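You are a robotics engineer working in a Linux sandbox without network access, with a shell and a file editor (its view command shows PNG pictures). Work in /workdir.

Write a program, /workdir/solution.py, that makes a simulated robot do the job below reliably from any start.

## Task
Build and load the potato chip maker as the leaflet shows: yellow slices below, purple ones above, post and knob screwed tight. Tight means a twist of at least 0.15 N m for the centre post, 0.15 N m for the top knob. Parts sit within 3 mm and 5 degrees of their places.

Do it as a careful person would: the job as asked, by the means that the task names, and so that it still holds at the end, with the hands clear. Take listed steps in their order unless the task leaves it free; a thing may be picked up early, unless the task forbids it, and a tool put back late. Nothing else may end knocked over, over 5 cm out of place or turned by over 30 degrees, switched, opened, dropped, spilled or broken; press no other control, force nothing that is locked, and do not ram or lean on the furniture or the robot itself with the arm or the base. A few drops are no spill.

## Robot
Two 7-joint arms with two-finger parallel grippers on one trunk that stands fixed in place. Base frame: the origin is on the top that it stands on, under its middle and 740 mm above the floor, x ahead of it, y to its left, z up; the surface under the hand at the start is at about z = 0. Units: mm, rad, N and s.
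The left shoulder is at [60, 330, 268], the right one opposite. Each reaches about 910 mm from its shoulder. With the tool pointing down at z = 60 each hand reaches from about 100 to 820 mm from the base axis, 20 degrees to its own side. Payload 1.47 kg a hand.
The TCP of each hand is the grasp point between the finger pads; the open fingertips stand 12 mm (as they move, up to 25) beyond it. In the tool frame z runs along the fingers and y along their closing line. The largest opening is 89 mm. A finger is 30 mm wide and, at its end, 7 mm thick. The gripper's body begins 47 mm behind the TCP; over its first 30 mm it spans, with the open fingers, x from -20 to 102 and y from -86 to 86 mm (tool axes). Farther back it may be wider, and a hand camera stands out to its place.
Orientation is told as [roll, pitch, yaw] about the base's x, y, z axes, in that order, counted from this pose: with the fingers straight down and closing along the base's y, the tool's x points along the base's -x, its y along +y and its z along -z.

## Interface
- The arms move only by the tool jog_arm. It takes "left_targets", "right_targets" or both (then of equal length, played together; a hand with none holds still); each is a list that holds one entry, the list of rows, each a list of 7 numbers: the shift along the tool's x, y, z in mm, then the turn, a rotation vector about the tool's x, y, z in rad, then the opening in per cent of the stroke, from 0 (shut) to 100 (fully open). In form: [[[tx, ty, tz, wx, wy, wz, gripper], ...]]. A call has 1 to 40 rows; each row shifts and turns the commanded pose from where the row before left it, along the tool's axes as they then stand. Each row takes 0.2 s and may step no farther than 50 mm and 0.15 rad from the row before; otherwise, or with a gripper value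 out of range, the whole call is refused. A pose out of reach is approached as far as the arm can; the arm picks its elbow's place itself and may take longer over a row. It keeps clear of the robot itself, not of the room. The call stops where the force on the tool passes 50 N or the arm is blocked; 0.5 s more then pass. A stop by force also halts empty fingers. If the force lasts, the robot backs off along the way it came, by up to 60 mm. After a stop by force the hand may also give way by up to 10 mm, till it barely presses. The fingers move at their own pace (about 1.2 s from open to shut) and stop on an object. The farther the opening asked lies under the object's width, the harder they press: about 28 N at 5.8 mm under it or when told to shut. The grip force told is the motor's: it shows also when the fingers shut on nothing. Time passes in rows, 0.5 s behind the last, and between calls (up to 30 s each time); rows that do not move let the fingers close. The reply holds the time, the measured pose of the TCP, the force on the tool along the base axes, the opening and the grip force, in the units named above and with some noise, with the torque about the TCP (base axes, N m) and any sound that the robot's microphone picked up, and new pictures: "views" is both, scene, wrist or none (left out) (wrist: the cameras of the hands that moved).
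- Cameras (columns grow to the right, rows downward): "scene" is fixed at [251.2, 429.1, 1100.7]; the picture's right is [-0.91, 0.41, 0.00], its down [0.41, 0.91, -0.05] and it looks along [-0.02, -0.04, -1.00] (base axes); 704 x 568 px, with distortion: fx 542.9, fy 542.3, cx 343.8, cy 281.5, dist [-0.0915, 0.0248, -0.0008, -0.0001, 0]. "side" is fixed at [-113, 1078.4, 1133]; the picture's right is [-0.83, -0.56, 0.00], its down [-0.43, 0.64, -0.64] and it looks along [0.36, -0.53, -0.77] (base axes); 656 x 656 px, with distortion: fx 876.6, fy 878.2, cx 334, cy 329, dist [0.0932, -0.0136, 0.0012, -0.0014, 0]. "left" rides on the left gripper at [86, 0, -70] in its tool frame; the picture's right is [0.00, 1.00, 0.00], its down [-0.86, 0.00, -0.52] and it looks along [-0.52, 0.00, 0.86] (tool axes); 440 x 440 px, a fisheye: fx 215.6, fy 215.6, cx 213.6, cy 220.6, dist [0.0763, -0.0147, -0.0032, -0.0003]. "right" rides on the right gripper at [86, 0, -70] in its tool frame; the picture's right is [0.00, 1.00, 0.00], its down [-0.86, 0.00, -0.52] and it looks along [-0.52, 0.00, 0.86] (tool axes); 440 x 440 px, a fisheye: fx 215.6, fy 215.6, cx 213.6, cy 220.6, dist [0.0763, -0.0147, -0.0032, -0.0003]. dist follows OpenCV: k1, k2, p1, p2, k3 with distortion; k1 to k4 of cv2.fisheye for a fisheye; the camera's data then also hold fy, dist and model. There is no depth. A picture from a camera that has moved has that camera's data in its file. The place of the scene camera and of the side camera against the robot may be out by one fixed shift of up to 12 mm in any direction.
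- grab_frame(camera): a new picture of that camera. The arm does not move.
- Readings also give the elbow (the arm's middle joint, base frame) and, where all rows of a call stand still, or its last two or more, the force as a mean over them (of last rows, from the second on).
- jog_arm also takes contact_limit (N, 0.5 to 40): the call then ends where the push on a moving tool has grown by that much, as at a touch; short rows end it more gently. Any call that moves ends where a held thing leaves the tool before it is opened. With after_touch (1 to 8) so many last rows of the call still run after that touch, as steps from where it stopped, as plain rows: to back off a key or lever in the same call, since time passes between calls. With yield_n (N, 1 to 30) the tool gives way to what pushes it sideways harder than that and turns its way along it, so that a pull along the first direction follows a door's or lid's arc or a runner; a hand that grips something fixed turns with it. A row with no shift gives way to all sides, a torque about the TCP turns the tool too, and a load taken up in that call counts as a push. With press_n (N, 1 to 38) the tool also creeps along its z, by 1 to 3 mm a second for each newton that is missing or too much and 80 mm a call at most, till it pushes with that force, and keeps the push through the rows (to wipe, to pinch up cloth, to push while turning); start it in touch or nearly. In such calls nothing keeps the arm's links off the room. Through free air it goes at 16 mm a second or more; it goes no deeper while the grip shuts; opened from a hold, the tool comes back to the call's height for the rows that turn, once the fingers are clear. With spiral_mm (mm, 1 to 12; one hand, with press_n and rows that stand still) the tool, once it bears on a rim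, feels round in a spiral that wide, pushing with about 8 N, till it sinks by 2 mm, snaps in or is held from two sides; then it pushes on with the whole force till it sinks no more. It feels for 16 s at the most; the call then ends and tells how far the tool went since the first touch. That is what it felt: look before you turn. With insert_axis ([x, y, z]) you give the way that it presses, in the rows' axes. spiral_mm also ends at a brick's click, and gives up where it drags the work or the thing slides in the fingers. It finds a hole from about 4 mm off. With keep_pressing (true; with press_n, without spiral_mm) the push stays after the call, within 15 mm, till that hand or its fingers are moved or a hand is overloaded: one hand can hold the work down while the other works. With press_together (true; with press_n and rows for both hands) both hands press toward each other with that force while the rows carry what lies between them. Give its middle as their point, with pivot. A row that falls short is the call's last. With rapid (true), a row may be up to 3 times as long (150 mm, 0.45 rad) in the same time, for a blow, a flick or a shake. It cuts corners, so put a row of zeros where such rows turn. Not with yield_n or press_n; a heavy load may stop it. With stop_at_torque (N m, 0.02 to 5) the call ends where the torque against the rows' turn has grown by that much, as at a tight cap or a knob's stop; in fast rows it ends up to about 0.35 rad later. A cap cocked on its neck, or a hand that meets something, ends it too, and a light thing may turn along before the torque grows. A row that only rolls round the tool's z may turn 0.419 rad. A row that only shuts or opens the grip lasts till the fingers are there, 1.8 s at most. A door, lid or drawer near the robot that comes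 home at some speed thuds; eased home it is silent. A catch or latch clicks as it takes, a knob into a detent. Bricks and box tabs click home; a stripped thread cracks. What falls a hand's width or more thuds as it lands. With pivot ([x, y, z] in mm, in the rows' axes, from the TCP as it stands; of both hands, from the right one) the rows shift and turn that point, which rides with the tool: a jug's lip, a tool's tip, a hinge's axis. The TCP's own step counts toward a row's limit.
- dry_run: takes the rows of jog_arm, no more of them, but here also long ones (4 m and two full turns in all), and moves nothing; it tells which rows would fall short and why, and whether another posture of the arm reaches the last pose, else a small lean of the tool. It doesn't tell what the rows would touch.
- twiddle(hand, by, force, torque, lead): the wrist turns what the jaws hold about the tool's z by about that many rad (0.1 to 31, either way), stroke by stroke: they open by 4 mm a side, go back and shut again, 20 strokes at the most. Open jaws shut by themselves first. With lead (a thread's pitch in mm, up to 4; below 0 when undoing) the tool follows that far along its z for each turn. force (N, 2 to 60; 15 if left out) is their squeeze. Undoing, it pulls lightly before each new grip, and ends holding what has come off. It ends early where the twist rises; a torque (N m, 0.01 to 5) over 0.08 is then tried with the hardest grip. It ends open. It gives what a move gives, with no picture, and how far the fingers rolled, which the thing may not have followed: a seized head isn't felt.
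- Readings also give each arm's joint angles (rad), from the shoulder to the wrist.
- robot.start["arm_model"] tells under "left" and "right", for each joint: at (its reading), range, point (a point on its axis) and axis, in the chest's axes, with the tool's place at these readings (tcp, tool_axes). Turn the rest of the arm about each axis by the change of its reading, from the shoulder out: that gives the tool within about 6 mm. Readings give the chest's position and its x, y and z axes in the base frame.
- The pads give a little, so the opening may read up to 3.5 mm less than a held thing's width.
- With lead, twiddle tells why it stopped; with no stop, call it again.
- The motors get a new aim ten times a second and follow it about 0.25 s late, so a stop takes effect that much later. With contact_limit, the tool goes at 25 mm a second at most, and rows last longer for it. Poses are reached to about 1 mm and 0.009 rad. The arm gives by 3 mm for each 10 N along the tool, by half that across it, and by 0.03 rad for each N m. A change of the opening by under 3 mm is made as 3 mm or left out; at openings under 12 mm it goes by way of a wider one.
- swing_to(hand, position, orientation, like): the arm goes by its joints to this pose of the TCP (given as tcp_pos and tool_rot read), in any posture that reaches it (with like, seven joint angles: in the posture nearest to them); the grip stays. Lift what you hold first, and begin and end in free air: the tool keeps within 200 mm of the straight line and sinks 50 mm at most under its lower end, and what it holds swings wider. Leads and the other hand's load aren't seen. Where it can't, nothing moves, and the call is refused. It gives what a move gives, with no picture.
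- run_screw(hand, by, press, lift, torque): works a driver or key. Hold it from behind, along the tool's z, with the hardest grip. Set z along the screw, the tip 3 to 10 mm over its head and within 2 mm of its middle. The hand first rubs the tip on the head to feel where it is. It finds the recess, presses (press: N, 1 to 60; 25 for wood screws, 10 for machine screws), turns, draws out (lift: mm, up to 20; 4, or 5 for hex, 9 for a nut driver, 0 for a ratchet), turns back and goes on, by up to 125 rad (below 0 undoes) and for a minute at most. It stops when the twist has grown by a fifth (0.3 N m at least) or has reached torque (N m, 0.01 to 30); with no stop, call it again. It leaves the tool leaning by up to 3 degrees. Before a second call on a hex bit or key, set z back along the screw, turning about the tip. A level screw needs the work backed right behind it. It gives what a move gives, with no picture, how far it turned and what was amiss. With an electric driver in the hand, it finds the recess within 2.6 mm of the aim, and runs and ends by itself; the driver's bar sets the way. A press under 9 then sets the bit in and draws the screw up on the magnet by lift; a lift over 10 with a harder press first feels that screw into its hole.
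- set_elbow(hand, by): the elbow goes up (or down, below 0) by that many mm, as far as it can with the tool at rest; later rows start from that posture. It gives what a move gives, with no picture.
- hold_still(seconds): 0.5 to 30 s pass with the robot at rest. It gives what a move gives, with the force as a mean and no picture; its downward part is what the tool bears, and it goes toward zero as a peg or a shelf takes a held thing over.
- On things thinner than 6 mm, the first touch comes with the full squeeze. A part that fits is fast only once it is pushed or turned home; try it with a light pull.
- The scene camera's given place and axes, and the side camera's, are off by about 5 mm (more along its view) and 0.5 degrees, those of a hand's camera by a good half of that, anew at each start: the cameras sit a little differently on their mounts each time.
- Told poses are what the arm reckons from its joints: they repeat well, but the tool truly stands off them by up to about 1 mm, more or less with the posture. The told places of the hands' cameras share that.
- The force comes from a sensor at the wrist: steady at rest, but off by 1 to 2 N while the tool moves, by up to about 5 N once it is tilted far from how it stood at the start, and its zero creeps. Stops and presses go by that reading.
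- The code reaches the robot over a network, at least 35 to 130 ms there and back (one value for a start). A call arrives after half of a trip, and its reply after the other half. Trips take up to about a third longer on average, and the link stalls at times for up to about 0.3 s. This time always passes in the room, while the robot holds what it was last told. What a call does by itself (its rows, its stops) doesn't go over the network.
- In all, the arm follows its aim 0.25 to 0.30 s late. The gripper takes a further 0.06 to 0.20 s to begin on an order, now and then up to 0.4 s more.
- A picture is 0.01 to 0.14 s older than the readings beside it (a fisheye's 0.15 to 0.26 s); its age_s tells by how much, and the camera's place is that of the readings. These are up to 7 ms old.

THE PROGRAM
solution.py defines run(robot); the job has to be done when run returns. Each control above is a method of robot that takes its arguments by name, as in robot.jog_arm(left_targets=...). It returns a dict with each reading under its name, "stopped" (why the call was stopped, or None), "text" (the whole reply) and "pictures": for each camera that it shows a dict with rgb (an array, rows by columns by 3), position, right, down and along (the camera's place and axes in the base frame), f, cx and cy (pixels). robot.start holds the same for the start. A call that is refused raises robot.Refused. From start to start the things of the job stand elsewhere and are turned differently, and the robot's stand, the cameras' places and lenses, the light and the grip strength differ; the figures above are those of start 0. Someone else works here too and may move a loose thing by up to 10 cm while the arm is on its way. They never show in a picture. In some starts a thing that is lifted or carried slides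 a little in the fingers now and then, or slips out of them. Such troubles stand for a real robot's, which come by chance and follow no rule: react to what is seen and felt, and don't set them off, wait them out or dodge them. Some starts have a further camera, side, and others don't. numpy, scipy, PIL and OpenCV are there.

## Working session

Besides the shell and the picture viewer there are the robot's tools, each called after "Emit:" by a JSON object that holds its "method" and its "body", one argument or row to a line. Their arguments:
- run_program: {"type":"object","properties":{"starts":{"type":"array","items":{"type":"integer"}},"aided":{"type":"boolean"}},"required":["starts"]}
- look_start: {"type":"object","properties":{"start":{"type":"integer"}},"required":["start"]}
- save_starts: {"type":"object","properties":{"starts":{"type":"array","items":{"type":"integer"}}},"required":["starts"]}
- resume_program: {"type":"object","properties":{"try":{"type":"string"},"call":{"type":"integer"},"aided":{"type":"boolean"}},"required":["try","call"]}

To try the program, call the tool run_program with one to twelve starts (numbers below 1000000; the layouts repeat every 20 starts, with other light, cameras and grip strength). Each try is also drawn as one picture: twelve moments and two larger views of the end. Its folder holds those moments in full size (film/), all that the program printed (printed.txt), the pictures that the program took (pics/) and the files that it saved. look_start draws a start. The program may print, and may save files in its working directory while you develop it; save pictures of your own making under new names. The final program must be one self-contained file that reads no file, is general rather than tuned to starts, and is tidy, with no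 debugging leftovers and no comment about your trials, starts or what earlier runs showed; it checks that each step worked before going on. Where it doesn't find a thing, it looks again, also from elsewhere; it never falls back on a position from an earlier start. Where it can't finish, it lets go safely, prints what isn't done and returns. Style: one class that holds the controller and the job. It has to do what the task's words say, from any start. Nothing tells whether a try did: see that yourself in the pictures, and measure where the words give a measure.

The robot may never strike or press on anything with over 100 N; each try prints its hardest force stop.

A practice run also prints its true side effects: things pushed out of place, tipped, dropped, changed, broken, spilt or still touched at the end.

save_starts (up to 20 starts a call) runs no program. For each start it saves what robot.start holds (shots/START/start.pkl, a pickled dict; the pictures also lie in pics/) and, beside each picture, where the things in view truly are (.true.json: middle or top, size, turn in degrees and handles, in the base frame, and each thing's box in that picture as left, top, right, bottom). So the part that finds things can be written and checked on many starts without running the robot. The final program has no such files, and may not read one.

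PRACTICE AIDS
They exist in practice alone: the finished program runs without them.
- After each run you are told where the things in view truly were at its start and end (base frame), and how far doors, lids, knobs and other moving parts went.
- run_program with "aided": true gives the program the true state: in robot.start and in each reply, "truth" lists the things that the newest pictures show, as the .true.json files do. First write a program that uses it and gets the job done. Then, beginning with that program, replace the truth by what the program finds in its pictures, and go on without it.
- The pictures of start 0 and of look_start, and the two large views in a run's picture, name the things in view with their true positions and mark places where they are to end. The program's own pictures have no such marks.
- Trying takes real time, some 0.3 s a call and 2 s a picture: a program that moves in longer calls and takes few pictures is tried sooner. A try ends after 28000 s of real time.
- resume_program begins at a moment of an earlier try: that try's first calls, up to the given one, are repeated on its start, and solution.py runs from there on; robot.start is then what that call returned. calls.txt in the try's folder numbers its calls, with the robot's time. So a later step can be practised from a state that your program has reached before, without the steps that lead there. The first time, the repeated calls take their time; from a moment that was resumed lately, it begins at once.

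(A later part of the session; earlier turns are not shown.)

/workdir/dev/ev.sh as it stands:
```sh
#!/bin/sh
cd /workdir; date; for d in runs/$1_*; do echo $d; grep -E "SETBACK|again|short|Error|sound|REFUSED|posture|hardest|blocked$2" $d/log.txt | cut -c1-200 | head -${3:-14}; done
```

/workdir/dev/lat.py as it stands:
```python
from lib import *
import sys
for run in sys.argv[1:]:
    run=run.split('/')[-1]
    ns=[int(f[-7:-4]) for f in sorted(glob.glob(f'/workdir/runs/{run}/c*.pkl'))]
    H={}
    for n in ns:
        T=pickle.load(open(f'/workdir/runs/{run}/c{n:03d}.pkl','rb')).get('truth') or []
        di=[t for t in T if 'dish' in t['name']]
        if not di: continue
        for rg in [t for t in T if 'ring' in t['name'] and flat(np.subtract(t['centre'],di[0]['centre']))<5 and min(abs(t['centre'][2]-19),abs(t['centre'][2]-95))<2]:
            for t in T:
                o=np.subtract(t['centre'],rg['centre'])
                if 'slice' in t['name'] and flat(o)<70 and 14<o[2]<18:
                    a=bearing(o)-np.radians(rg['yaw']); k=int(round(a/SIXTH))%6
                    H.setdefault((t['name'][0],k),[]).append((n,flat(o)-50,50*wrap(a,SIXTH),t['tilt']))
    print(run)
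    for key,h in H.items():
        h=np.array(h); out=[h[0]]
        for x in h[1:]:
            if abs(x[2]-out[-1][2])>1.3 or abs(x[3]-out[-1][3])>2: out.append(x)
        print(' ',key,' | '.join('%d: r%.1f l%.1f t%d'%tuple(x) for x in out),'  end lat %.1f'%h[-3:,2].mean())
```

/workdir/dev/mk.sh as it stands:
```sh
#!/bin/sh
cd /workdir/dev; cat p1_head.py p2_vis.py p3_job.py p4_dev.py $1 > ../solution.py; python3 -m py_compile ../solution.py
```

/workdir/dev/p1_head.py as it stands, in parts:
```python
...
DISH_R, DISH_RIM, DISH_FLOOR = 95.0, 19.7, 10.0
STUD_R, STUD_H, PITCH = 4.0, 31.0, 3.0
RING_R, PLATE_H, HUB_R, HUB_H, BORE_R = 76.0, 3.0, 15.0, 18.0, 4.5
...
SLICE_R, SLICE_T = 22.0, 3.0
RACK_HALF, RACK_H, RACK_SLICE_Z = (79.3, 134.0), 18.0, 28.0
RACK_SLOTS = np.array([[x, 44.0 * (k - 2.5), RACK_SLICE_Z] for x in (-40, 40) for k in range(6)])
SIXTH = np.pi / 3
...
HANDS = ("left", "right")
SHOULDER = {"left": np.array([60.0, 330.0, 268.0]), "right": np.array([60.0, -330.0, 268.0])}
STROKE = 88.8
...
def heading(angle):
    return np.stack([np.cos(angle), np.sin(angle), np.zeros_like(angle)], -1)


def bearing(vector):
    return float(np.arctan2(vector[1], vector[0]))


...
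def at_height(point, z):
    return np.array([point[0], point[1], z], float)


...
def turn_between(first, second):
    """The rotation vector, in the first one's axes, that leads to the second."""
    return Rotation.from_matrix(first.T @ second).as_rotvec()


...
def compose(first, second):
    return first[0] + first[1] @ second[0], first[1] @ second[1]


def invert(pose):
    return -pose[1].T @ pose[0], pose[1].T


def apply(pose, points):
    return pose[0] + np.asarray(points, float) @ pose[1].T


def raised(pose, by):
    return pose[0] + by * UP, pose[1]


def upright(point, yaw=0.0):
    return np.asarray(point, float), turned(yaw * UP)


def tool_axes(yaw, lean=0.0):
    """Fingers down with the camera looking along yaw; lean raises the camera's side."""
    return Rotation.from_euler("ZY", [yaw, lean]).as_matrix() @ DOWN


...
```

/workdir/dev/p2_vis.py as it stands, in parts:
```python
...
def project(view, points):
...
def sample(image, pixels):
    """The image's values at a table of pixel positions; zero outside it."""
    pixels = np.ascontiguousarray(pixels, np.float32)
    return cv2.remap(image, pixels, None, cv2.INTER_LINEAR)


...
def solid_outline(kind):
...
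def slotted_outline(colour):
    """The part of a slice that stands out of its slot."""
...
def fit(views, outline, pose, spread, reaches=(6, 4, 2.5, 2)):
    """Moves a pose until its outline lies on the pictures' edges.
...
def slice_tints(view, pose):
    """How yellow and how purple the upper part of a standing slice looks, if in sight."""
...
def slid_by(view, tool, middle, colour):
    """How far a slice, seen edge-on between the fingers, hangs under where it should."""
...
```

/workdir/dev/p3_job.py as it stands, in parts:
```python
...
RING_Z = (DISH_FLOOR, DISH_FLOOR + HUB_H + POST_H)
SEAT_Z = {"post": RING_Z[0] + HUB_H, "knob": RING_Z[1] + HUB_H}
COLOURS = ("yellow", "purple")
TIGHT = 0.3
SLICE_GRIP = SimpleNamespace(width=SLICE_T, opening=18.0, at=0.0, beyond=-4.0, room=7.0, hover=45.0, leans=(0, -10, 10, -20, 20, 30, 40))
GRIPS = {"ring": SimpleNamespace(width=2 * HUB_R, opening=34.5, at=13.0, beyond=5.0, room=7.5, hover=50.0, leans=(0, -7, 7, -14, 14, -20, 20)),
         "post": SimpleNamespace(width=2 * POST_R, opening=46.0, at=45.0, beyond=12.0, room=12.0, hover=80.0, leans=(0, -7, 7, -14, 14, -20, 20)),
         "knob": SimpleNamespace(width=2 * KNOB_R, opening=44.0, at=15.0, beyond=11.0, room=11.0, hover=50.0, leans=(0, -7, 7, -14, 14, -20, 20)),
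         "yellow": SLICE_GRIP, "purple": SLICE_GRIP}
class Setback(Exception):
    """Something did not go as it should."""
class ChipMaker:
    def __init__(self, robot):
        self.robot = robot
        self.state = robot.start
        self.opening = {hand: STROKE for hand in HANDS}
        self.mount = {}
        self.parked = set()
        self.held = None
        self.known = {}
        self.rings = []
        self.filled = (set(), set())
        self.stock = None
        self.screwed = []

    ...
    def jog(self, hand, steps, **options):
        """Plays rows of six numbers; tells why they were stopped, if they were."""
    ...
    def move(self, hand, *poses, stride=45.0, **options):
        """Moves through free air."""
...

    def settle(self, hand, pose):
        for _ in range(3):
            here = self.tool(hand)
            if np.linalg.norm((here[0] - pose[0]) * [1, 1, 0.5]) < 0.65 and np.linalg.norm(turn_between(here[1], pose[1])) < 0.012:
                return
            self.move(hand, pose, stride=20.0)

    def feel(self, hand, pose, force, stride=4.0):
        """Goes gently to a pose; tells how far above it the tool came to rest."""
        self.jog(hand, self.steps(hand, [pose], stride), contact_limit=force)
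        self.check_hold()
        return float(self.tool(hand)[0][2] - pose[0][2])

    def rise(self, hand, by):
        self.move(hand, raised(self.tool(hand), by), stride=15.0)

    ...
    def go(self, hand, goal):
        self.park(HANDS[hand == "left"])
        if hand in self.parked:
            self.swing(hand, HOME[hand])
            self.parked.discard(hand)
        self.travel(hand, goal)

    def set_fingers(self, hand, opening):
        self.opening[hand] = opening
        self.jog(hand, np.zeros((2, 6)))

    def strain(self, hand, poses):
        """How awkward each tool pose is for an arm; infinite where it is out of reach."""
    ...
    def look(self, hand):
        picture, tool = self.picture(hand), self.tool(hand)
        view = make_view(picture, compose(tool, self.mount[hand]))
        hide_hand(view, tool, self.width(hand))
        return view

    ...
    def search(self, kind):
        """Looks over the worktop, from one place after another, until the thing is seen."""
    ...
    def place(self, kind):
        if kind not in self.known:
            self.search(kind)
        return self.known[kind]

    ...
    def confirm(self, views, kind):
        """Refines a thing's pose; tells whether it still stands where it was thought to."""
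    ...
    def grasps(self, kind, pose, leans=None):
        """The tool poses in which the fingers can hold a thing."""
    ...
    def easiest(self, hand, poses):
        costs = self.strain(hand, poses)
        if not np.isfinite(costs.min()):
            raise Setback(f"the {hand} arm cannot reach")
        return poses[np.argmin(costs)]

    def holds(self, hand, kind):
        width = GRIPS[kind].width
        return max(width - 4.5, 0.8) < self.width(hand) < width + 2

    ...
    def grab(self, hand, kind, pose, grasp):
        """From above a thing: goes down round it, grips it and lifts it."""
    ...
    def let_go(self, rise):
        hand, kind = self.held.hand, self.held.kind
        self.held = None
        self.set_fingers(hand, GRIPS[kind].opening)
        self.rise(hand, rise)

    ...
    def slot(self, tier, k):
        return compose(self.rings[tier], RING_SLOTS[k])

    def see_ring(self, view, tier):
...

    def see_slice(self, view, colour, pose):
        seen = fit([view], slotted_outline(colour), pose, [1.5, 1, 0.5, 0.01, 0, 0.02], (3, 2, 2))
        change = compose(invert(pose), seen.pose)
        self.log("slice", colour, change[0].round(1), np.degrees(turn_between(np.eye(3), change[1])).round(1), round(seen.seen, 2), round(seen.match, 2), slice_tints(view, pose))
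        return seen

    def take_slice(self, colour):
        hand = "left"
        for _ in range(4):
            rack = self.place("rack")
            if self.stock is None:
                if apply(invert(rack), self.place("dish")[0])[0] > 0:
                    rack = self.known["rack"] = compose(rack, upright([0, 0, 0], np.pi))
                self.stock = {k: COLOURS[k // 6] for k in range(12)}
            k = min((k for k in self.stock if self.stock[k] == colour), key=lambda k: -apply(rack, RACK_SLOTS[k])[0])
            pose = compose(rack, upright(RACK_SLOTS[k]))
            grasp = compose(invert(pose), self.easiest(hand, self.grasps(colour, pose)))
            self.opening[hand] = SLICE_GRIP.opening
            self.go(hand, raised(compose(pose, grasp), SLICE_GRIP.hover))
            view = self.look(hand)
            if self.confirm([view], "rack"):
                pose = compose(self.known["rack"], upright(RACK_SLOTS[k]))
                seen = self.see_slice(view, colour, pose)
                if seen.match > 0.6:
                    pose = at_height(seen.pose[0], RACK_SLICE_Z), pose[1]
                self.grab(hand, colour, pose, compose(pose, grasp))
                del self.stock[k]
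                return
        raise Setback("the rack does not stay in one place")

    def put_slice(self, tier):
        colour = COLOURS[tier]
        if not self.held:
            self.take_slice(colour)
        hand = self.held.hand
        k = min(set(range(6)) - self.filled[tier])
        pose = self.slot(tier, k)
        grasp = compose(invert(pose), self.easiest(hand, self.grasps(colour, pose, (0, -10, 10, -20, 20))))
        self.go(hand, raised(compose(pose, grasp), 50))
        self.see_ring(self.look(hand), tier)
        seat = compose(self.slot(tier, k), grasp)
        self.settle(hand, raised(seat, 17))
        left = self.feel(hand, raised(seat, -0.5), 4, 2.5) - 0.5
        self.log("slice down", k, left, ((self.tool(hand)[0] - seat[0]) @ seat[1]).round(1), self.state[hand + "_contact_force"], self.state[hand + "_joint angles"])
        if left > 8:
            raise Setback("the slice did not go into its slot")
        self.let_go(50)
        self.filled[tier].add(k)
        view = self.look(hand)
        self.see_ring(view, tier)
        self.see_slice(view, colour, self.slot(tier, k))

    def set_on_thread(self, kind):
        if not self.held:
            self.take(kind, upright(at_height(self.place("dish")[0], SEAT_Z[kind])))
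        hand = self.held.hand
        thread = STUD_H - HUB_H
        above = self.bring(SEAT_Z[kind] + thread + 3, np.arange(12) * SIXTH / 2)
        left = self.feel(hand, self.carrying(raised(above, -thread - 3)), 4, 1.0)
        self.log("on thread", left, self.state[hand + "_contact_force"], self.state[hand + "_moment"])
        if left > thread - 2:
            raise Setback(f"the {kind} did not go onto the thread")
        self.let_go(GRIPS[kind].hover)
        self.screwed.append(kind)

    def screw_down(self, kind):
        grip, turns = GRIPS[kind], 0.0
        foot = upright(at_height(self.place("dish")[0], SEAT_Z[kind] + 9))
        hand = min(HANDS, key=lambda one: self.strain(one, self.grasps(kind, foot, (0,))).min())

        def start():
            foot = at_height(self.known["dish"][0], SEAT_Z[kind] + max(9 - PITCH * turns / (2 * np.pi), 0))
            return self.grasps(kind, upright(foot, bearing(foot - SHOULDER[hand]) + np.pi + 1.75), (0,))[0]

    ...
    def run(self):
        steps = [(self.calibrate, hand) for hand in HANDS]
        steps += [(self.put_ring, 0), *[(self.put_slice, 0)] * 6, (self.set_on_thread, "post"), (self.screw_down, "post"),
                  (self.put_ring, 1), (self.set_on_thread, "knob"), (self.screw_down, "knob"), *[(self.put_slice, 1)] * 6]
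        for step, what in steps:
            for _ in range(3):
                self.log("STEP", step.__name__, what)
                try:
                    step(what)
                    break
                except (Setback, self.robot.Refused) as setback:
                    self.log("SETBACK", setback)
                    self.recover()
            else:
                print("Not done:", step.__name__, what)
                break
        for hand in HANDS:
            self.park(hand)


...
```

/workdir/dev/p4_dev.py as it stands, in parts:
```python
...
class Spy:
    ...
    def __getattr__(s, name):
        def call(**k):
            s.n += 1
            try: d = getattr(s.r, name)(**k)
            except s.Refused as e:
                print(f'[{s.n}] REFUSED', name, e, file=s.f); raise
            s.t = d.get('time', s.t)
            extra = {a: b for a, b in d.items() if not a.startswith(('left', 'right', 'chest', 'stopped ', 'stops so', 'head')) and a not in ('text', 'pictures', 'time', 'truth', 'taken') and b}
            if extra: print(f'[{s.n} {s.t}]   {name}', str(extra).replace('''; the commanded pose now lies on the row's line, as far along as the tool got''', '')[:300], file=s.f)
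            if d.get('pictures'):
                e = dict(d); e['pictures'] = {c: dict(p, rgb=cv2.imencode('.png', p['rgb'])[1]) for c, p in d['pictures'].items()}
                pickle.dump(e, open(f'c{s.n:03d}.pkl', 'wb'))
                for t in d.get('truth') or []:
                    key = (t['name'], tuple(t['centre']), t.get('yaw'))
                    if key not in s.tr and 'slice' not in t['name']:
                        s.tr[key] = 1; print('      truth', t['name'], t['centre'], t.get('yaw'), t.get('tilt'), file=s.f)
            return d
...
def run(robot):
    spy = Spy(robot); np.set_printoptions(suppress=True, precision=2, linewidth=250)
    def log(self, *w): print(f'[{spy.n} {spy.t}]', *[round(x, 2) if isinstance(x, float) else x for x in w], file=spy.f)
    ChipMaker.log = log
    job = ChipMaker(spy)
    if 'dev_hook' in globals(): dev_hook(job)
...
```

View /workdir/v/k4.png

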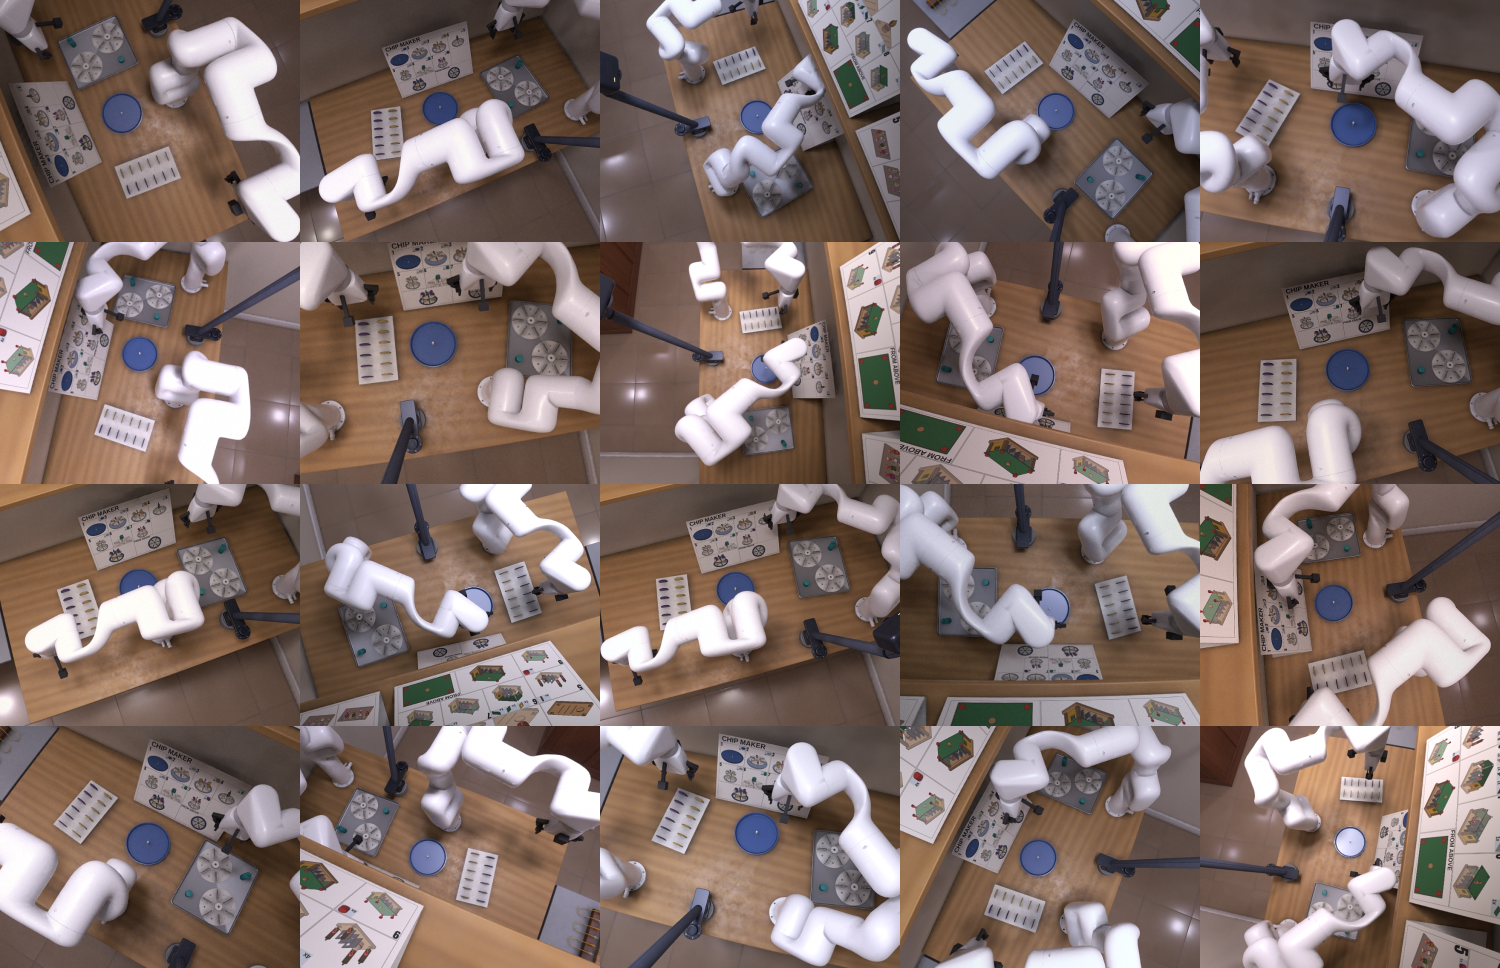

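```bash
cd /workdir/dev; cp p3_job.py p3_v1.bak; cp p2_vis.py p2_v1.bak; python3 - <<'EOF'
import re
s=open('p3_job.py').read()
def swap(name,new):
    global s
    m=re.search(r'    def %s\(.*?(?=\n    def |\n    # ---|\n\ndef run)'%name,s,re.S)
    s=s[:m.start()]+new.strip('\n')+'\n'+s[m.end():]
s=s.replace('TIGHT = 0.3\n','PITCH = {"post": 3.0, "knob": 1.25}\nTIGHT = 0.22\n')
swap('settle','''
    def settle(self, hand, pose):
        """Goes to a pose, and again while the pads stand off it, above all sideways."""
        pads = apply(pose, [0, 0, 15])
        for _ in range(4):
            here = self.tool(hand)
            miss = (apply(here, [0, 0, 15]) - pads) @ pose[1] / [0.7, 0.4, 1.0]
            if np.linalg.norm(miss) < 1 and np.linalg.norm(turn_between(here[1], pose[1])) < 0.012:
                return
            self.move(hand, pose, stride=20.0)
''')
swap('see_slice','''
    def see_slice(self, view, colour, pose):
        seen = fit([view], slotted_outline(colour), pose, [2, 1, 0.3, 0.01, 0, 0.02], (4, 3, 2))
        change = compose(invert(pose), seen.pose)
        self.log("slice", colour, change[0].round(1), round(seen.seen, 2), round(seen.match, 2))
        return seen

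    def overlook(self, point, height):
        """A view from straight above a point."""
        poses = [(at_height(point - 75 * heading(yaw + np.pi), height), tool_axes(yaw)) for yaw in np.arange(12) * SIXTH / 2]
        hand = min(HANDS, key=lambda one: self.strain(one, poses).min() + 3 * (one in self.parked))
        self.opening[hand] = STROKE
        self.go(hand, self.easiest(hand, poses))
        return self.look(hand)

    def survey_rack(self):
        """Sees which slice stands in which slot of the rack."""
        self.stock = {}
        for _ in range(3):
            view = self.overlook(self.place("rack")[0], 260)
            if self.confirm([view], "rack"):
                break
        self.stock = slices_in(view, [compose(self.known["rack"], upright(slot)) for slot in RACK_SLOTS])
        self.log("stock", "".join(self.stock.get(k, "-")[0] for k in range(12)))

    def survey_ring(self, tier):
        """Sees which slots of a ring are filled; gives those whose slices lean."""
        for _ in range(3):
            view = self.overlook(self.place("dish")[0], RING_Z[tier] + 135)
            if self.confirm([view], "dish"):
                break
        self.see_ring(view, tier)
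        leans = {k: slice_lean(view, self.slot(tier, k), COLOURS[tier]) for k in range(6)}
        self.log("leans", leans)
        self.filled[tier] = {k for k, lean in leans.items() if lean is not None}
        return [k for k in self.filled[tier] if abs(leans[k]) > 0.075]
''')
swap('take_slice','''
    def take_slice(self, colour):
        hand = "left"
        for _ in range(4):
            rack = self.place("rack")
            k = min((k for k in self.stock if self.stock[k] == colour), key=lambda k: -apply(rack, RACK_SLOTS[k])[0])
            pose = compose(rack, upright(RACK_SLOTS[k]))
            grasp = compose(invert(pose), self.easiest(hand, self.grasps(colour, pose)))
            aside = pose[0] + 50 * np.sign(pose[1][0, 1]) * pose[1][:, 1], pose[1]
            self.opening[hand] = SLICE_GRIP.opening
            self.go(hand, raised(compose(aside, grasp), 35))
            view = self.look(hand)
            if self.confirm([view], "rack"):
                pose = compose(self.known["rack"], upright(RACK_SLOTS[k]))
                seen = self.see_slice(view, colour, pose)
                if seen.match > 0.6:
                    pose = at_height(seen.pose[0], RACK_SLICE_Z), pose[1]
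                self.grab(hand, colour, pose, compose(pose, grasp))
                del self.stock[k]
                return
        raise Setback("the rack does not stay in one place")
''')
swap('put_slice','''
    def put_slice(self, tier):
        hand, colour = self.held.hand, self.held.kind
        k = min(set(range(6)) - self.filled[tier])
        grasp = self.reach_slot(hand, tier, k)
        view, tool = self.look(hand), self.tool(hand)
        self.see_ring(view, tier)
        slid = slid_by(view, tool, apply(tool, self.held.pose[0]), colour)
        seat = raised(compose(self.slot(tier, k), grasp), max(slid, 0))
        self.settle(hand, raised(seat, 17))
        left = self.feel(hand, seat, 3, 2.0)
        self.log("slice down", k, left, "slid", slid, ((self.tool(hand)[0] - seat[0]) @ seat[1]).round(1), self.state[hand + "_contact_force"])
        if left > 8:
            raise Setback("the slice did not go into its slot")
        self.let_go(50)
        self.filled[tier].add(k)

    def reach_slot(self, hand, tier, k):
        """Goes above a ring's slot; gives the grasp of a slice there, from the slot."""
        pose = self.slot(tier, k)
        grasp = self.easiest(hand, self.grasps(COLOURS[tier], pose, (0, -10, 10, -20, 20)))
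        self.go(hand, raised(grasp, 50))
        return compose(invert(pose), grasp)

    def straighten(self, tier):
        """Pinches the slices that lean in their slots upright."""
        for _ in range(3):
            leaning = self.survey_ring(tier)
            if len(self.filled[tier]) < 6:
                raise Setback(f"a {COLOURS[tier]} slice is not in its slot")
            if not leaning:
                return
            for k in leaning:
                self.log("righting", tier, k)
                hand = "left"
                self.opening[hand] = SLICE_GRIP.opening
                grasp = self.reach_slot(hand, tier, k)
                self.see_ring(self.look(hand), tier)
                grasp = raised(compose(self.slot(tier, k), grasp), 4)
                self.settle(hand, raised(grasp, 22))
                self.feel(hand, grasp, 3)
                self.settle(hand, grasp)
                self.set_fingers(hand, 0.0)
                self.set_fingers(hand, SLICE_GRIP.opening)
                self.rise(hand, 50)

    def load(self, tier):
        colour = COLOURS[tier]
        if not self.held:
            self.survey_ring(tier)
            self.survey_rack()
        while len(self.filled[tier]) < 6:
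            if not self.held:
                if colour not in self.stock.values():
                    raise Setback("no slice left")
                self.take_slice(colour)
            self.put_slice(tier)
        self.straighten(tier)
''')
swap('screw_down','''
    def see_on_thread(self, hand, kind):
        """From above: where the foot of the post or knob is on the dish's axis."""
        view = self.look(hand)
        if not self.confirm([view], "dish"):
            raise Setback("the dish was moved")
        fits = [fit([view], solid_outline(kind), upright(at_height(self.known["dish"][0], SEAT_Z[kind] + gap)),
                    [0.3, 0.3, 3, 0.005, 0.005, 0]) for gap in (0, 8)]
        seen = max(fits, key=lambda one: one.match)
        self.log("stands", seen.pose[0], seen.seen, seen.match)
        if seen.match < 0.5:
            raise Setback(f"the {kind} is not on its thread")
        return seen.pose[0]

    def screw_down(self, kind):
        """Turns the post or knob, half a turn at a grip, until two grips running find it tight."""
        grip, seat = GRIPS[kind], at_height(self.place("dish")[0], SEAT_Z[kind])
        hand = min(HANDS, key=lambda one: self.strain(one, self.grasps(kind, upright(seat), (0,))).min())
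        yaw = bearing(seat - SHOULDER[hand]) - np.pi / 2

        def grasp(foot, turn=yaw):
            return self.grasps(kind, upright(foot, turn), (0,))[0]

        self.opening[hand] = grip.opening
        self.go(hand, raised(grasp(seat, yaw - np.pi / 2), grip.hover + 9))
        foot = self.see_on_thread(hand, kind)
        if self.feel(hand, raised(grasp(foot, yaw - np.pi / 2), 3), 5) > 2.5:
            raise Setback(f"the fingers met something on their way round the {kind}")
        for turn in (yaw - np.pi / 2, yaw):
            self.move(hand, raised(grasp(foot, turn), 3))
            seen = fit([self.look(hand)], solid_outline(kind), upright(foot, turn), [2, 2, 2, 0, 0, 0])
            across = heading(turn + np.pi / 2)
            self.log("centre", across @ (seen.pose[0] - foot), seen.match)
            foot = foot + across * (across @ (seen.pose[0] - foot))
        stops = 0
        for _ in range(18):
            self.settle(hand, grasp(foot))
            free = self.tool(hand)
            self.set_fingers(hand, 0.0)
            if not self.holds(hand, kind):
                raise Setback(f"the fingers missed the {kind}")
            before = self.tool(hand)
            self.log("grip", (free[0] - grasp(foot)[0]) @ free[1], (before[0] - free[0]) @ free[1], self.state[hand + "_contact_force"])
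            near = foot[2] - seat[2] < PITCH[kind] / 2 + 1.3
            rolls = [0.025] * 20 if stops else [np.pi / 40] * 40 if near else [np.pi / 14] * 14
            stopped = self.jog(hand, np.outer(rolls, np.eye(6)[5]), press_n=12 if near else 6, stop_at_torque=TIGHT)
            rolled = (turn_between(before[1], self.tool(hand)[1])[2] + 1) % (2 * np.pi) - 1
            foot = at_height(apply(self.tool(hand), [0, 0, 15]), max(foot[2] - PITCH[kind] * rolled / (2 * np.pi), seat[2]))
            self.log("stroke", rolled, foot, self.state[hand + "_contact_force"], self.state[hand + "_moment"], self.state[hand + "_joint angles"])
            self.set_fingers(hand, grip.width + 10)
            stops = stops + 1 if stopped and "torque" in stopped else 0
            if stops == 2:
                break
            self.jog(hand, [[0, 0, -8, 0, 0, 0]] + [[0, 0, 0, 0, 0, -rolled / 8]] * 8)
        self.rise(hand, grip.hover)
        if self.see_on_thread(hand, kind)[2] - seat[2] > 2.2 or stops < 2:
            raise Setback(f"the {kind} is not tight on its seat")
        self.see_ring(self.look(hand), len(self.rings) - 1)
''')
s=s.replace("self.filled = (set(), set())","self.filled = [set(), set()]").replace("self.stock = None","self.stock = {}")
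s=s.replace('''        steps += [(self.put_ring, 0), *[(self.put_slice, 0)] * 6, (self.set_on_thread, "post"), (self.screw_down, "post"),
                  (self.put_ring, 1), (self.set_on_thread, "knob"), (self.screw_down, "knob"), *[(self.put_slice, 1)] * 6]''',
'''        steps += [(self.put_ring, 0), (self.load, 0), (self.set_on_thread, "post"), (self.screw_down, "post"), (self.straighten, 0),
                  (self.put_ring, 1), (self.set_on_thread, "knob"), (self.screw_down, "knob"), (self.load, 1)]''').replace("for _ in range(3):\n                self.log(\"STEP\"","for _ in range(5):\n                self.log(\"STEP\"")
open('p3_job.py','w').write(s)
h=open('p1_head.py').read().replace("STUD_R, STUD_H, PITCH = 4.0, 31.0, 3.0","STUD_R, STUD_H = 4.0, 31.0"); open('p1_head.py','w').write(h)
open('p2_vis.py','a').write('''

def slices_in(view, slots):
    """The colours of the slices that stand in a list of slots, by the slots' numbers."""
    tints = {k: slice_tints(view, slot) for k, slot in enumerate(slots)}
    return {k: max(tint, key=tint.get) for k, tint in tints.items() if tint and max(tint.values()) > 0.045}


def slice_lean(view, slot, colour):
    """How far the slice in a ring's slot leans, seen edge-on; None if there is none."""
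    leans = np.radians(np.arange(-11, 11.1, 0.5))
    arc = np.radians(np.arange(-35, 16, 5))
    crest = SLICE_R * np.stack([np.sin(arc), 0 * arc, np.cos(arc)], 1)
    points = crest + np.multiply.outer(np.outer(leans, crest[:, 2] + 19), [0, 1, 0])
    middle, *sides = (sample(view.tints[colour], project(view, apply(slot, points + [0, y, 0]))) for y in (0, -4, 4))
    score = np.median(middle - np.minimum(*sides), 1)
    strong = leans[score > 0.6 * score.max()]
    return float(strong.min() + strong.max()) if score.max() > 0.035 else None
''')
d=open('p4_dev.py').read()
d=d.replace("    def log(self, *w): print(","    def log(self, *w):\n        if w[0] in ('STEP','slice down'): pickle.dump({k: v for k, v in self.__dict__.items() if k not in ('robot', 'state') and not callable(v)}, open(f's{spy.n:03d}.pkl', 'wb'))\n        print(")
d=d.replace("if key not in s.tr and 'slice' not in t['name']","if False")
open('p4_dev.py','w').write(d)
EOF
./mk.sh
```

```text
(no output)
```

Emit:
{"method": "run_program", "body": {
  "starts": [10,12,23,115],
  "aided": true
}}

```text
start 10: the program ran to its end; ended at 665 s after 399 calls; force stops 0; side effects: none; picture: runs/012_start10/film.png
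truly, at the start (base frame, mm): drip dish middle [288.0, 358.0, 21.0], turned 31.0 degrees; slotted ring middle [177.0, -52.0, 13.0], turned -92.0 degrees; yellow potato slice middle [165.0, 613.0, 28.0], turned -89.0 degrees; yellow potato slice middle [209.0, 614.0, 28.0], turned -89.0 degrees; yellow potato slice middle [253.0, 615.0, 28.0], turned -89.0 degrees; yellow potato slice middle [297.0, 615.0, 28.0], turned -89.0 degrees; yellow potato slice middle [341.0, 616.0, 28.0], turned -89.0 degrees; yellow potato slice middle [385.0, 617.0, 28.0], turned -89.0 degrees; slotted ring middle [331.0, 32.0, 13.0], turned -92.0 degrees; purple potato slice middle [164.0, 693.0, 28.0], turned -89.0 degrees; purple potato slice middle [208.0, 694.0, 28.0], turned -89.0 degrees; purple potato slice middle [252.0, 695.0, 28.0], turned -89.0 degrees; purple potato slice middle [296.0, 695.0, 28.0], turned -89.0 degrees; purple potato slice middle [340.0, 696.0, 28.0], turned -89.0 degrees; purple potato slice middle [384.0, 697.0, 28.0], turned -89.0 degrees; centre post middle [340.0, -99.0, 49.0], turned 88.0 degrees
truly, at the end (base frame, mm): drip dish middle [288.0, 359.0, 21.0], turned 33.0 degrees; slotted ring middle [288.0, 359.0, 95.0], turned -84.0 degrees; yellow potato slice middle [329.0, 390.0, 35.0], turned -140.0 degrees; yellow potato slice middle [337.0, 342.0, 35.0], turned 159.0 degrees; yellow potato slice middle [297.0, 311.0, 35.0], turned 99.0 degrees; yellow potato slice middle [252.0, 329.0, 35.0], turned -140.0 degrees; yellow potato slice middle [240.0, 375.0, 35.0], turned 161.0 degrees; yellow potato slice middle [281.0, 409.0, 35.0], turned -81.0 degrees; slotted ring middle [289.0, 360.0, 19.0], turned -21.0 degrees; purple potato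 slice middle [164.0, 693.0, 28.0], turned -89.0 degrees; purple potato slice middle [208.0, 694.0, 28.0], turned -89.0 degrees; purple potato slice middle [252.0, 695.0, 28.0], turned -89.0 degrees; purple potato slice middle [296.0, 695.0, 28.0], turned -89.0 degrees; purple potato slice middle [340.0, 696.0, 28.0], turned -89.0 degrees; purple potato slice middle [384.0, 697.0, 28.0], turned -89.0 degrees; centre post middle [288.0, 359.0, 72.0], turned 141.0 degrees
Not done: load 1

start 12: the program ran to its end; ended at 716 s after 446 calls; force stops 0; side effects: none; picture: runs/012_start12/film.png
truly, at the start (base frame, mm): drip dish middle [328.0, 284.0, 21.0], turned 170.0 degrees; slotted ring middle [267.0, -201.0, 13.0], turned -97.0 degrees; yellow potato slice middle [232.0, 568.0, 28.0], turned -96.0 degrees; yellow potato slice middle [276.0, 563.0, 28.0], turned -96.0 degrees; yellow potato slice middle [320.0, 559.0, 28.0], turned -96.0 degrees; yellow potato slice middle [364.0, 554.0, 28.0], turned -96.0 degrees; yellow potato slice middle [407.0, 550.0, 28.0], turned -96.0 degrees; yellow potato slice middle [451.0, 546.0, 28.0], turned -96.0 degrees; slotted ring middle [426.0, -129.0, 13.0], turned -97.0 degrees; purple potato slice middle [240.0, 647.0, 28.0], turned -96.0 degrees; purple potato slice middle [284.0, 643.0, 28.0], turned -96.0 degrees; purple potato slice middle [328.0, 638.0, 28.0], turned -96.0 degrees; purple potato slice middle [372.0, 634.0, 28.0], turned -96.0 degrees; purple potato slice middle [415.0, 630.0, 28.0], turned -96.0 degrees; purple potato slice middle [459.0, 625.0, 28.0], turned -96.0 degrees; centre post middle [426.0, -260.0, 49.0], turned 83.0 degrees
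truly, at the end (base frame, mm): drip dish middle [328.0, 283.0, 21.0], turned 169.0 degrees; slotted ring middle [329.0, 283.0, 95.0], turned -41.0 degrees; yellow potato slice middle [378.0, 300.0, 35.0], turned -160.0 degrees; yellow potato slice middle [367.0, 251.0, 35.0], turned 140.0 degrees; yellow potato slice middle [320.0, 233.0, 35.0], turned 79.0 degrees; yellow potato slice middle [283.0, 267.0, 35.0], turned -160.0 degrees; yellow potato slice middle [292.0, 315.0, 35.0], turned 139.0 degrees; yellow potato slice middle [338.0, 332.0, 35.0], turned -100.0 degrees; slotted ring middle [329.0, 283.0, 19.0], turned -40.0 degrees; purple potato slice middle [240.0, 647.0, 28.0], turned -96.0 degrees; purple potato slice middle [284.0, 643.0, 28.0], turned -96.0 degrees; purple potato slice middle [328.0, 638.0, 28.0], turned -96.0 degrees; purple potato slice middle [372.0, 634.0, 28.0], turned -96.0 degrees; purple potato slice middle [415.0, 630.0, 28.0], turned -96.0 degrees; purple potato slice middle [459.0, 625.0, 28.0], turned -96.0 degrees; centre post middle [328.0, 283.0, 72.0], turned 134.0 degrees
Not done: load 1

start 23: the program ran to its end; ended at 711 s after 434 calls; force stops 0; side effects: none; picture: runs/012_start23/film.png
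truly, at the start (base frame, mm): drip dish middle [284.0, 331.0, 21.0], turned -132.0 degrees; slotted ring middle [181.0, -161.0, 13.0], turned -89.0 degrees; yellow potato slice middle [178.0, 624.0, 28.0], turned -96.0 degrees; yellow potato slice middle [222.0, 619.0, 28.0], turned -96.0 degrees; yellow potato slice middle [265.0, 615.0, 28.0], turned -96.0 degrees; yellow potato slice middle [309.0, 610.0, 28.0], turned -96.0 degrees; yellow potato slice middle [353.0, 606.0, 28.0], turned -96.0 degrees; yellow potato slice middle [397.0, 601.0, 28.0], turned -96.0 degrees; slotted ring middle [329.0, -68.0, 13.0], turned -89.0 degrees; purple potato slice middle [186.0, 704.0, 28.0], turned -96.0 degrees; purple potato slice middle [230.0, 699.0, 28.0], turned -96.0 degrees; purple potato slice middle [274.0, 694.0, 28.0], turned -96.0 degrees; purple potato slice middle [317.0, 690.0, 28.0], turned -96.0 degrees; purple potato slice middle [361.0, 685.0, 28.0], turned -96.0 degrees; purple potato slice middle [405.0, 681.0, 28.0], turned -96.0 degrees; centre post middle [346.0, -198.0, 49.0], turned 91.0 degrees
truly, at the end (base frame, mm): drip dish middle [284.0, 331.0, 21.0], turned -133.0 degrees; slotted ring middle [284.0, 331.0, 95.0], turned -25.0 degrees; yellow potato slice middle [329.0, 311.0, 35.0], turned 156.0 degrees; yellow potato slice middle [289.0, 280.0, 35.0], turned 96.0 degrees; yellow potato slice middle [242.0, 300.0, 35.0], turned -143.0 degrees; yellow potato slice middle [236.0, 351.0, 35.0], turned 157.0 degrees; yellow potato slice middle [277.0, 381.0, 35.0], turned -83.0 degrees; yellow potato slice middle [324.0, 361.0, 35.0], turned -143.0 degrees; slotted ring middle [283.0, 331.0, 19.0], turned -23.0 degrees; purple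 potato slice middle [186.0, 704.0, 28.0], turned -96.0 degrees; purple potato slice middle [230.0, 699.0, 28.0], turned -96.0 degrees; purple potato slice middle [274.0, 694.0, 28.0], turned -96.0 degrees; purple potato slice middle [317.0, 690.0, 28.0], turned -96.0 degrees; purple potato slice middle [361.0, 685.0, 28.0], turned -96.0 degrees; purple potato slice middle [405.0, 681.0, 28.0], turned -96.0 degrees; top knob middle [284.0, 331.0, 118.0], turned 116.0 degrees
Not done: load 1

start 115: the program ran to its end; ended at 673 s after 417 calls; force stops 0; side effects: none; picture: runs/012_start115/film.png
truly, at the start (base frame, mm): drip dish middle [348.0, 321.0, 21.0], turned -76.0 degrees; slotted ring middle [248.0, -60.0, 13.0], turned -92.0 degrees; yellow potato slice middle [234.0, 613.0, 28.0], turned -97.0 degrees; yellow potato slice middle [278.0, 608.0, 28.0], turned -97.0 degrees; yellow potato slice middle [322.0, 602.0, 28.0], turned -97.0 degrees; yellow potato slice middle [365.0, 597.0, 28.0], turned -97.0 degrees; yellow potato slice middle [409.0, 592.0, 28.0], turned -97.0 degrees; yellow potato slice middle [453.0, 587.0, 28.0], turned -97.0 degrees; slotted ring middle [402.0, 25.0, 13.0], turned -92.0 degrees; purple potato slice middle [244.0, 692.0, 28.0], turned -97.0 degrees; purple potato slice middle [287.0, 687.0, 28.0], turned -97.0 degrees; purple potato slice middle [331.0, 682.0, 28.0], turned -97.0 degrees; purple potato slice middle [375.0, 677.0, 28.0], turned -97.0 degrees; purple potato slice middle [419.0, 671.0, 28.0], turned -97.0 degrees; purple potato slice middle [462.0, 666.0, 28.0], turned -97.0 degrees; centre post middle [412.0, -105.0, 49.0], turned 88.0 degrees
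truly, at the end (base frame, mm): drip dish middle [349.0, 320.0, 21.0], turned -76.0 degrees; slotted ring middle [349.0, 319.0, 95.0], turned -23.0 degrees; yellow potato slice middle [394.0, 346.0, 35.0], turned -149.0 degrees; yellow potato slice middle [395.0, 295.0, 35.0], turned 150.0 degrees; yellow potato slice middle [351.0, 269.0, 35.0], turned 90.0 degrees; yellow potato slice middle [307.0, 295.0, 35.0], turned -150.0 degrees; yellow potato slice middle [308.0, 344.0, 35.0], turned 150.0 degrees; yellow potato slice middle [349.0, 370.0, 35.0], turned -89.0 degrees; slotted ring middle [350.0, 320.0, 19.0], turned -30.0 degrees; purple potato slice middle [244.0, 692.0, 28.0], turned -97.0 degrees; purple potato slice middle [287.0, 687.0, 28.0], turned -97.0 degrees; purple potato slice middle [331.0, 682.0, 28.0], turned -97.0 degrees; purple potato slice middle [375.0, 677.0, 28.0], turned -97.0 degrees; purple potato slice middle [419.0, 671.0, 28.0], turned -97.0 degrees; purple potato slice middle [462.0, 666.0, 28.0], turned -97.0 degrees; centre post middle [349.0, 320.0, 72.0], turned 139.0 degrees
Not done: load 1
```

```bash
cd /workdir/dev; ./ev.sh 012 "|leans|stock|righting" 16 | sed 's/\(\.[0-9][0-9]\)[0-9]*/\1/g' | grep -v "^Thu" | head -52; python3 lat.py ../runs/012_*
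```

```text
runs/012_start10
[29 45.7] leans {0: None, 1: None, 2: None, 3: None, 4: None, 5: None}
[36 58.0] stock yyyyyypppppp
[156 220.0] leans {0: -0.00, 1: 0.00, 2: 0.02, 3: 0.02, 4: 0.0, 5: -0.04}
[232 355.1] see ring again 0 [288.5 358.9  10.3] 98.5 1.0 0.66 0.43
[236 362.4] leans {0: 0.00, 1: 0.02, 2: 0.03, 3: 0.04, 4: -0.00, 5: -0.05}
[381 631.2] again dish []
[381 631.2] SETBACK the dish is not where it was
[385 638.9] again dish []
[385 638.9] SETBACK the dish is not where it was
[389 646.5] again dish []
[389 646.5] SETBACK the dish is not where it was
[393 652.7] again dish []
[393 652.7] SETBACK the dish is not where it was
[397 660.3] again dish []
[397 660.3] SETBACK the dish is not where it was
runs/012_start115
[29 44.5] leans {0: None, 1: None, 2: None, 3: None, 4: None, 5: None}
[34 53.8] stock yyyyyypppppp
[149 212.0] leans {0: -0.02, 1: 0.0, 2: 0.02, 3: 0.04, 4: 0.00, 5: -0.04}
[227 349.2] leans {0: 0.10, 1: -0.02, 2: -0.00, 3: 0.06, 4: 0.0, 5: -0.27}
[227 349.2] righting 0 0
[231 354.9] see ring again 0 [349.  320.3  10.3] 90.2 0.65 0.52 0.25
[237 363.0] righting 0 5
[241 367.7] see ring again 0 [348.9 320.9  10.2] 90.9 0.65 0.56 0.3
[250 379.6] leans {0: -0.03, 1: -0.02, 2: 0.00, 3: 0.05, 4: 0.00, 5: -0.04}
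[278 423.2] see ring again 1 [348.7 320.1  86. ] 97.9 0.87 0.86 0.75
[399 644.8] again dish []
[399 644.8] SETBACK the dish is not where it was
[403 650.2] again dish []
[403 650.2] SETBACK the dish is not where it was
[407 655.7] again dish []
[407 655.7] SETBACK the dish is not where it was
runs/012_start12
[28 42.1] leans {0: None, 1: None, 2: None, 3: None, 4: None, 5: None}
[33 48.7] stock yyyyyypppppp
[143 199.3] leans {0: -0.01, 1: -0.02, 2: 0.02, 3: 0.03, 4: 0.01, 5: -0.01}
[230 350.3] see ring again 0 [327.9 282.   10.3] 81.4 1.0 0.65 0.4
[234 356.4] leans {0: -0.02, 1: -0.24, 2: -0.22, 3: 0.03, 4: -0.00, 5: -0.29}
[234 356.4] righting 0 1
[238 360.6] see ring again 0 [328.5 283.7  10.1] 81.4 1.0 0.63 0.27
[247 370.9] righting 0 2
[251 375.8] see ring again 0 [327.8 283.    9.8] 81.2 1.0 0.61 0.25
[256 383.0] righting 0 5
[260 388.6] see ring again 0 [327.5 282.7  10.1] 82.1 0.68 0.62 0.44
[269 400.9] leans {0: -0.01, 1: -0.00, 2: 0.0, 3: 0.01, 4: -0.00, 5: -0.04}
[305 456.1] again knob [(array([ 221.4, -111.7,    3.1]), 1.0, 0.98)]
[307 460.8] posture [1.22 0.03 0.   2.09 0.   1.02 2.2 ] [0.99, 0.03, 0.23, 2.08, -0.00, 1.02, 2.20]
[311 465.9] posture [1.22 0.03 0.   2.09 0.   1.02 0.7 ] [0.93, 0.03, 0.28, 2.08, -0.01, 1.02, 0.70]
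[428 685.9] again dish []
runs/012_start23
[26 43.2] see ring again 0 [284.1 331.3  10.4] 37.0 0.88 0.9 0.81
012_start10
  ('y', 2) 59: r-0.6 l-0.0 t8   end lat 0.2
  ('y', 3) 80: r1.1 l-0.0 t7 | 377: r1.2 l3.5 t11   end lat 3.5
  ('y', 4) 99: r-1.4 l-0.3 t20 | 178: r-1.6 l1.1 t21 | 231: r-2.2 l-0.6 t21 | 377: r-1.7 l0.8 t22   end lat 0.8
  ('y', 5) 118: r-0.5 l1.0 t7   end lat 0.2
  ('y', 0) 137: r1.6 l1.2 t8   end lat 0.4
  ('y', 1) 156: r0.6 l0.7 t8 | 285: r0.0 l-1.0 t8 | 377: r0.0 l-1.9 t11   end lat -1.9
012_start115
  ('y', 2) 55: r0.0 l-0.1 t7   end lat 1.0
  ('y', 3) 75: r-2.0 l-0.3 t7   end lat 0.2
  ('y', 4) 92: r-0.4 l-1.2 t7 | 111: r-0.3 l1.0 t8 | 170: r-0.8 l-0.7 t8   end lat 0.2
  ('y', 5) 111: r2.0 l0.9 t7   end lat 1.0
  ('y', 0) 129: r2.0 l-0.0 t7   end lat 0.8
  ('y', 1) 149: r1.1 l0.5 t8 | 222: r1.9 l-2.1 t11 | 250: r0.6 l-0.3 t8   end lat 0.5
012_start12
  ('y', 2) 52: r-0.4 l-0.2 t7   end lat -0.4
  ('y', 3) 69: r-1.0 l-0.2 t7 | 229: r-0.4 l-2.4 t12 | 251: r-1.0 l-0.2 t8   end lat -0.7
  ('y', 4) 86: r-1.5 l0.7 t7 | 174: r-0.4 l-1.9 t9 | 229: r-0.4 l-1.9 t12 | 260: r-1.0 l-0.6 t8   end lat -0.7
  ('y', 5) 103: r0.6 l-0.1 t8   end lat -0.2
  ('y', 0) 125: r-0.2 l0.5 t8   end lat -0.1
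  ('y', 1) 143: r0.7 l0.9 t8 | 229: r1.5 l-2.5 t12 | 269: r1.6 l0.5 t8   end lat -0.8
012_start23
  ('y', 1) 54: r0.0 l-0.1 t7   end lat -0.7
  ('y', 2) 73: r1.4 l-0.3 t8 | 218: r1.2 l-3.1 t11 | 241: r1.4 l-1.1 t8   end lat -0.1
  ('y', 3) 92: r1.5 l-0.9 t7   end lat -0.0
  ('y', 4) 108: r0.6 l0.7 t8 | 166: r0.5 l-2.9 t11 | 252: r1.2 l0.6 t8   end lat 0.1
  ('y', 5) 124: r0.5 l0.8 t7 | 218: r1.0 l2.9 t11 | 268: r0.5 l-0.0 t8   end lat -0.3
  ('y', 0) 141: r1.1 l-0.0 t7   end lat -0.4
```

```bash
cd /workdir/runs; awk '/STEP screw_down knob/{f=1} /STEP load 1/{if(f)exit} f' 012_start115/log.txt | sed 's/  */ /g' | cut -c1-130
```

```text
[301 454.5] STEP screw_down knob
[303 456.1] confirm dish [348.4 319.7 0. ] 0.0 1.0 1.0
[303 456.1] stands [348.32 319.9 110.04] 1.0 0.87
[306 460.9] centre -0.1 0.92
[308 464.5] centre 0.13 0.84
[310 466.9] grip [ 0.1 -0.16 -0.23] [ 0. -0. -0.1] [-0.1, 0.2, 0.4]
[311 470.3] stroke 3.14 [348.33 319.97 109.42] [-2.6, 1.0, 5.1] [-0.03, 0.08, 0.03] [0.333, -0.538, -0.311, 2.789, -0.202, 0.878, 
[318 479.1] grip [ 0.12 -0.43 -0.36] [-0.88 0.53 0.1 ] [-0.4, 0.0, 0.1]
[319 482.4] stroke 3.14 [348.3 320.93 108.8 ] [-1.9, 4.5, 4.6] [0.01, 0.05, 0.01] [0.319, -0.532, -0.298, 2.787, -0.197, 0.876, -1
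[325 490.4] grip [-0.44 -0.29 -0.38] [0.01 0.2 0. ] [1.2, 0.1, -0.1]
[326 493.8] stroke 3.15 [348.38 319.37 108.17] [-1.8, -2.5, 7.0] [-0.05, 0.1, 0.04] [0.312, -0.529, -0.288, 2.787, -0.185, 0.874, 
[332 502.1] grip [ 0.02 -0.38 -0.11] [0.01 0.2 0. ] [1.2, 0.2, 0.0]
[333 505.5] stroke 3.14 [348.53 320.7 107.54] [0.0, 4.8, 4.7] [0.0, 0.1, 0.03] [0.304, -0.527, -0.283, 2.793, -0.185, 0.867, -1.42
[337 511.9] grip [-0.3 -0.12 -0.63] [ 0.01 0.2 -0. ] [1.1, 0.4, 0.3]
[338 515.2] stroke 3.14 [348.3 319.6 106.92] [0.2, -2.6, 4.2] [-0.02, 0.11, 0.04] [0.295, -0.525, -0.271, 2.791, -0.176, 0.867, -1
[343 522.5] grip [ 0. -0. -0.56] [ 0.11 0.2 -0. ] [0.3, 0.3, 0.4]
[344 526.0] stroke 3.14 [348.63 320.2 106.29] [-3.6, 3.6, 6.1] [-0.05, 0.01, 0.03] [0.29, -0.524, -0.267, 2.794, -0.176, 0.862, -1
[348 532.4] grip [ 0.3 -0.14 -0.28] [-0.01 -0.2 -0.1 ] [-0.2, 0.2, 0.2]
[349 535.8] stroke 3.14 [348.6 319.67 105.67] [-2.8, -2.7, 6.7] [-0.02, 0.11, 0.03] [0.288, -0.522, -0.265, 2.794, -0.171, 0.86, -
[356 544.3] grip [-0.38 -0.39 0.19] [ 0.01 0.2 -0. ] [1.5, 0.2, 0.1]
[357 552.9] stroke 3.14 [348.63 320.71 105.05] [-4.9, 4.9, 12.1] [-0.01, 0.18, 0.02] [0.283, -0.518, -0.264, 2.798, -0.175, 0.853,
[364 561.8] grip [ 0.45 -1.14 0.67] [-0.27 1.11 -0.8 ] [0.3, 0.2, 0.1]
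[365 570.3] stroke 3.14 [348.83 319.16 104.42] [-4.5, -4.6, 11.0] [-0.11, 0.21, 0.02] [0.284, -0.518, -0.265, 2.798, -0.162, 0.85,
[369 577.1] grip [-0.16 0.08 0.64] [-0. -0.1 -0.1] [-0.5, 0.4, 0.5]
[370 585.7] stroke 3.13 [349. 320.83 104. ] [-5.3, 4.9, 9.4] [0.01, 0.12, 0.03] [0.276, -0.51, -0.255, 2.798, -0.168, 0.846, -1.44
[374 592.1] grip [ 0.08 0.2 -0.08] [ 0.09 -0.2 0. ] [-0.9, 0.3, 0.3]
[375 600.7] stroke 3.14 [349.2 319.13 104. ] [-8.5, -4.0, 12.5] [-0.03, 0.21, 0.05] [0.279, -0.51, -0.258, 2.798, -0.159, 0.846, -
[379 607.1] grip [ 0.07 -0.1 -0.18] [-0. -0.1 -0. ] [0.3, 0.3, 0.1]
[380 615.7] stroke 3.14 [349.37 320.73 104. ] [-5.9, 4.9, 12.1] [0.02, 0.16, 0.07] [0.272, -0.506, -0.251, 2.794, -0.162, 0.848, -
[386 623.7] grip [-0.13 0.13 -0.48] [ 0.09 -0.3 -0. ] [-0.8, 0.2, 0.4]
[387 625.4] jog_arm {'stopped': 'stopped in row 4 (left hand): the torque grew by the amount asked; the commanded pose is now the 
[387 625.4] stroke 0.26 [349.19 320.66 104. ] [-1.2, 0.1, 0.0] [-0.01, 0.08, -0.07] [-0.258, -0.515, 0.302, 2.793, 0.201, 0.855, 1
[391 631.3] grip [-0.37 -0.28 0.22] [0.4 0.09 0.1 ] [-0.2, 0.4, 0.1]
[392 635.8] jog_arm {'stopped': 'stopped in row 13 (left hand): the torque grew by the amount asked; the commanded pose is now the
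[392 635.8] stroke 0.29 [348.81 320.33 104. ] [0.9, 0.1, 0.2] [-0.01, 0.22, -0.1] [-0.253, -0.511, 0.302, 2.8, 0.195, 0.845, 1.129
[395 639.7] confirm dish [348.9 320.8 0. ] 0.0 1.0 1.0
[395 639.7] stands [348.83 320.78 103.82] 1.0 0.9
[396 640.6] see ring 1 [348.9 319.8 86.1] 96.7 0.88 0.87 0.82
```

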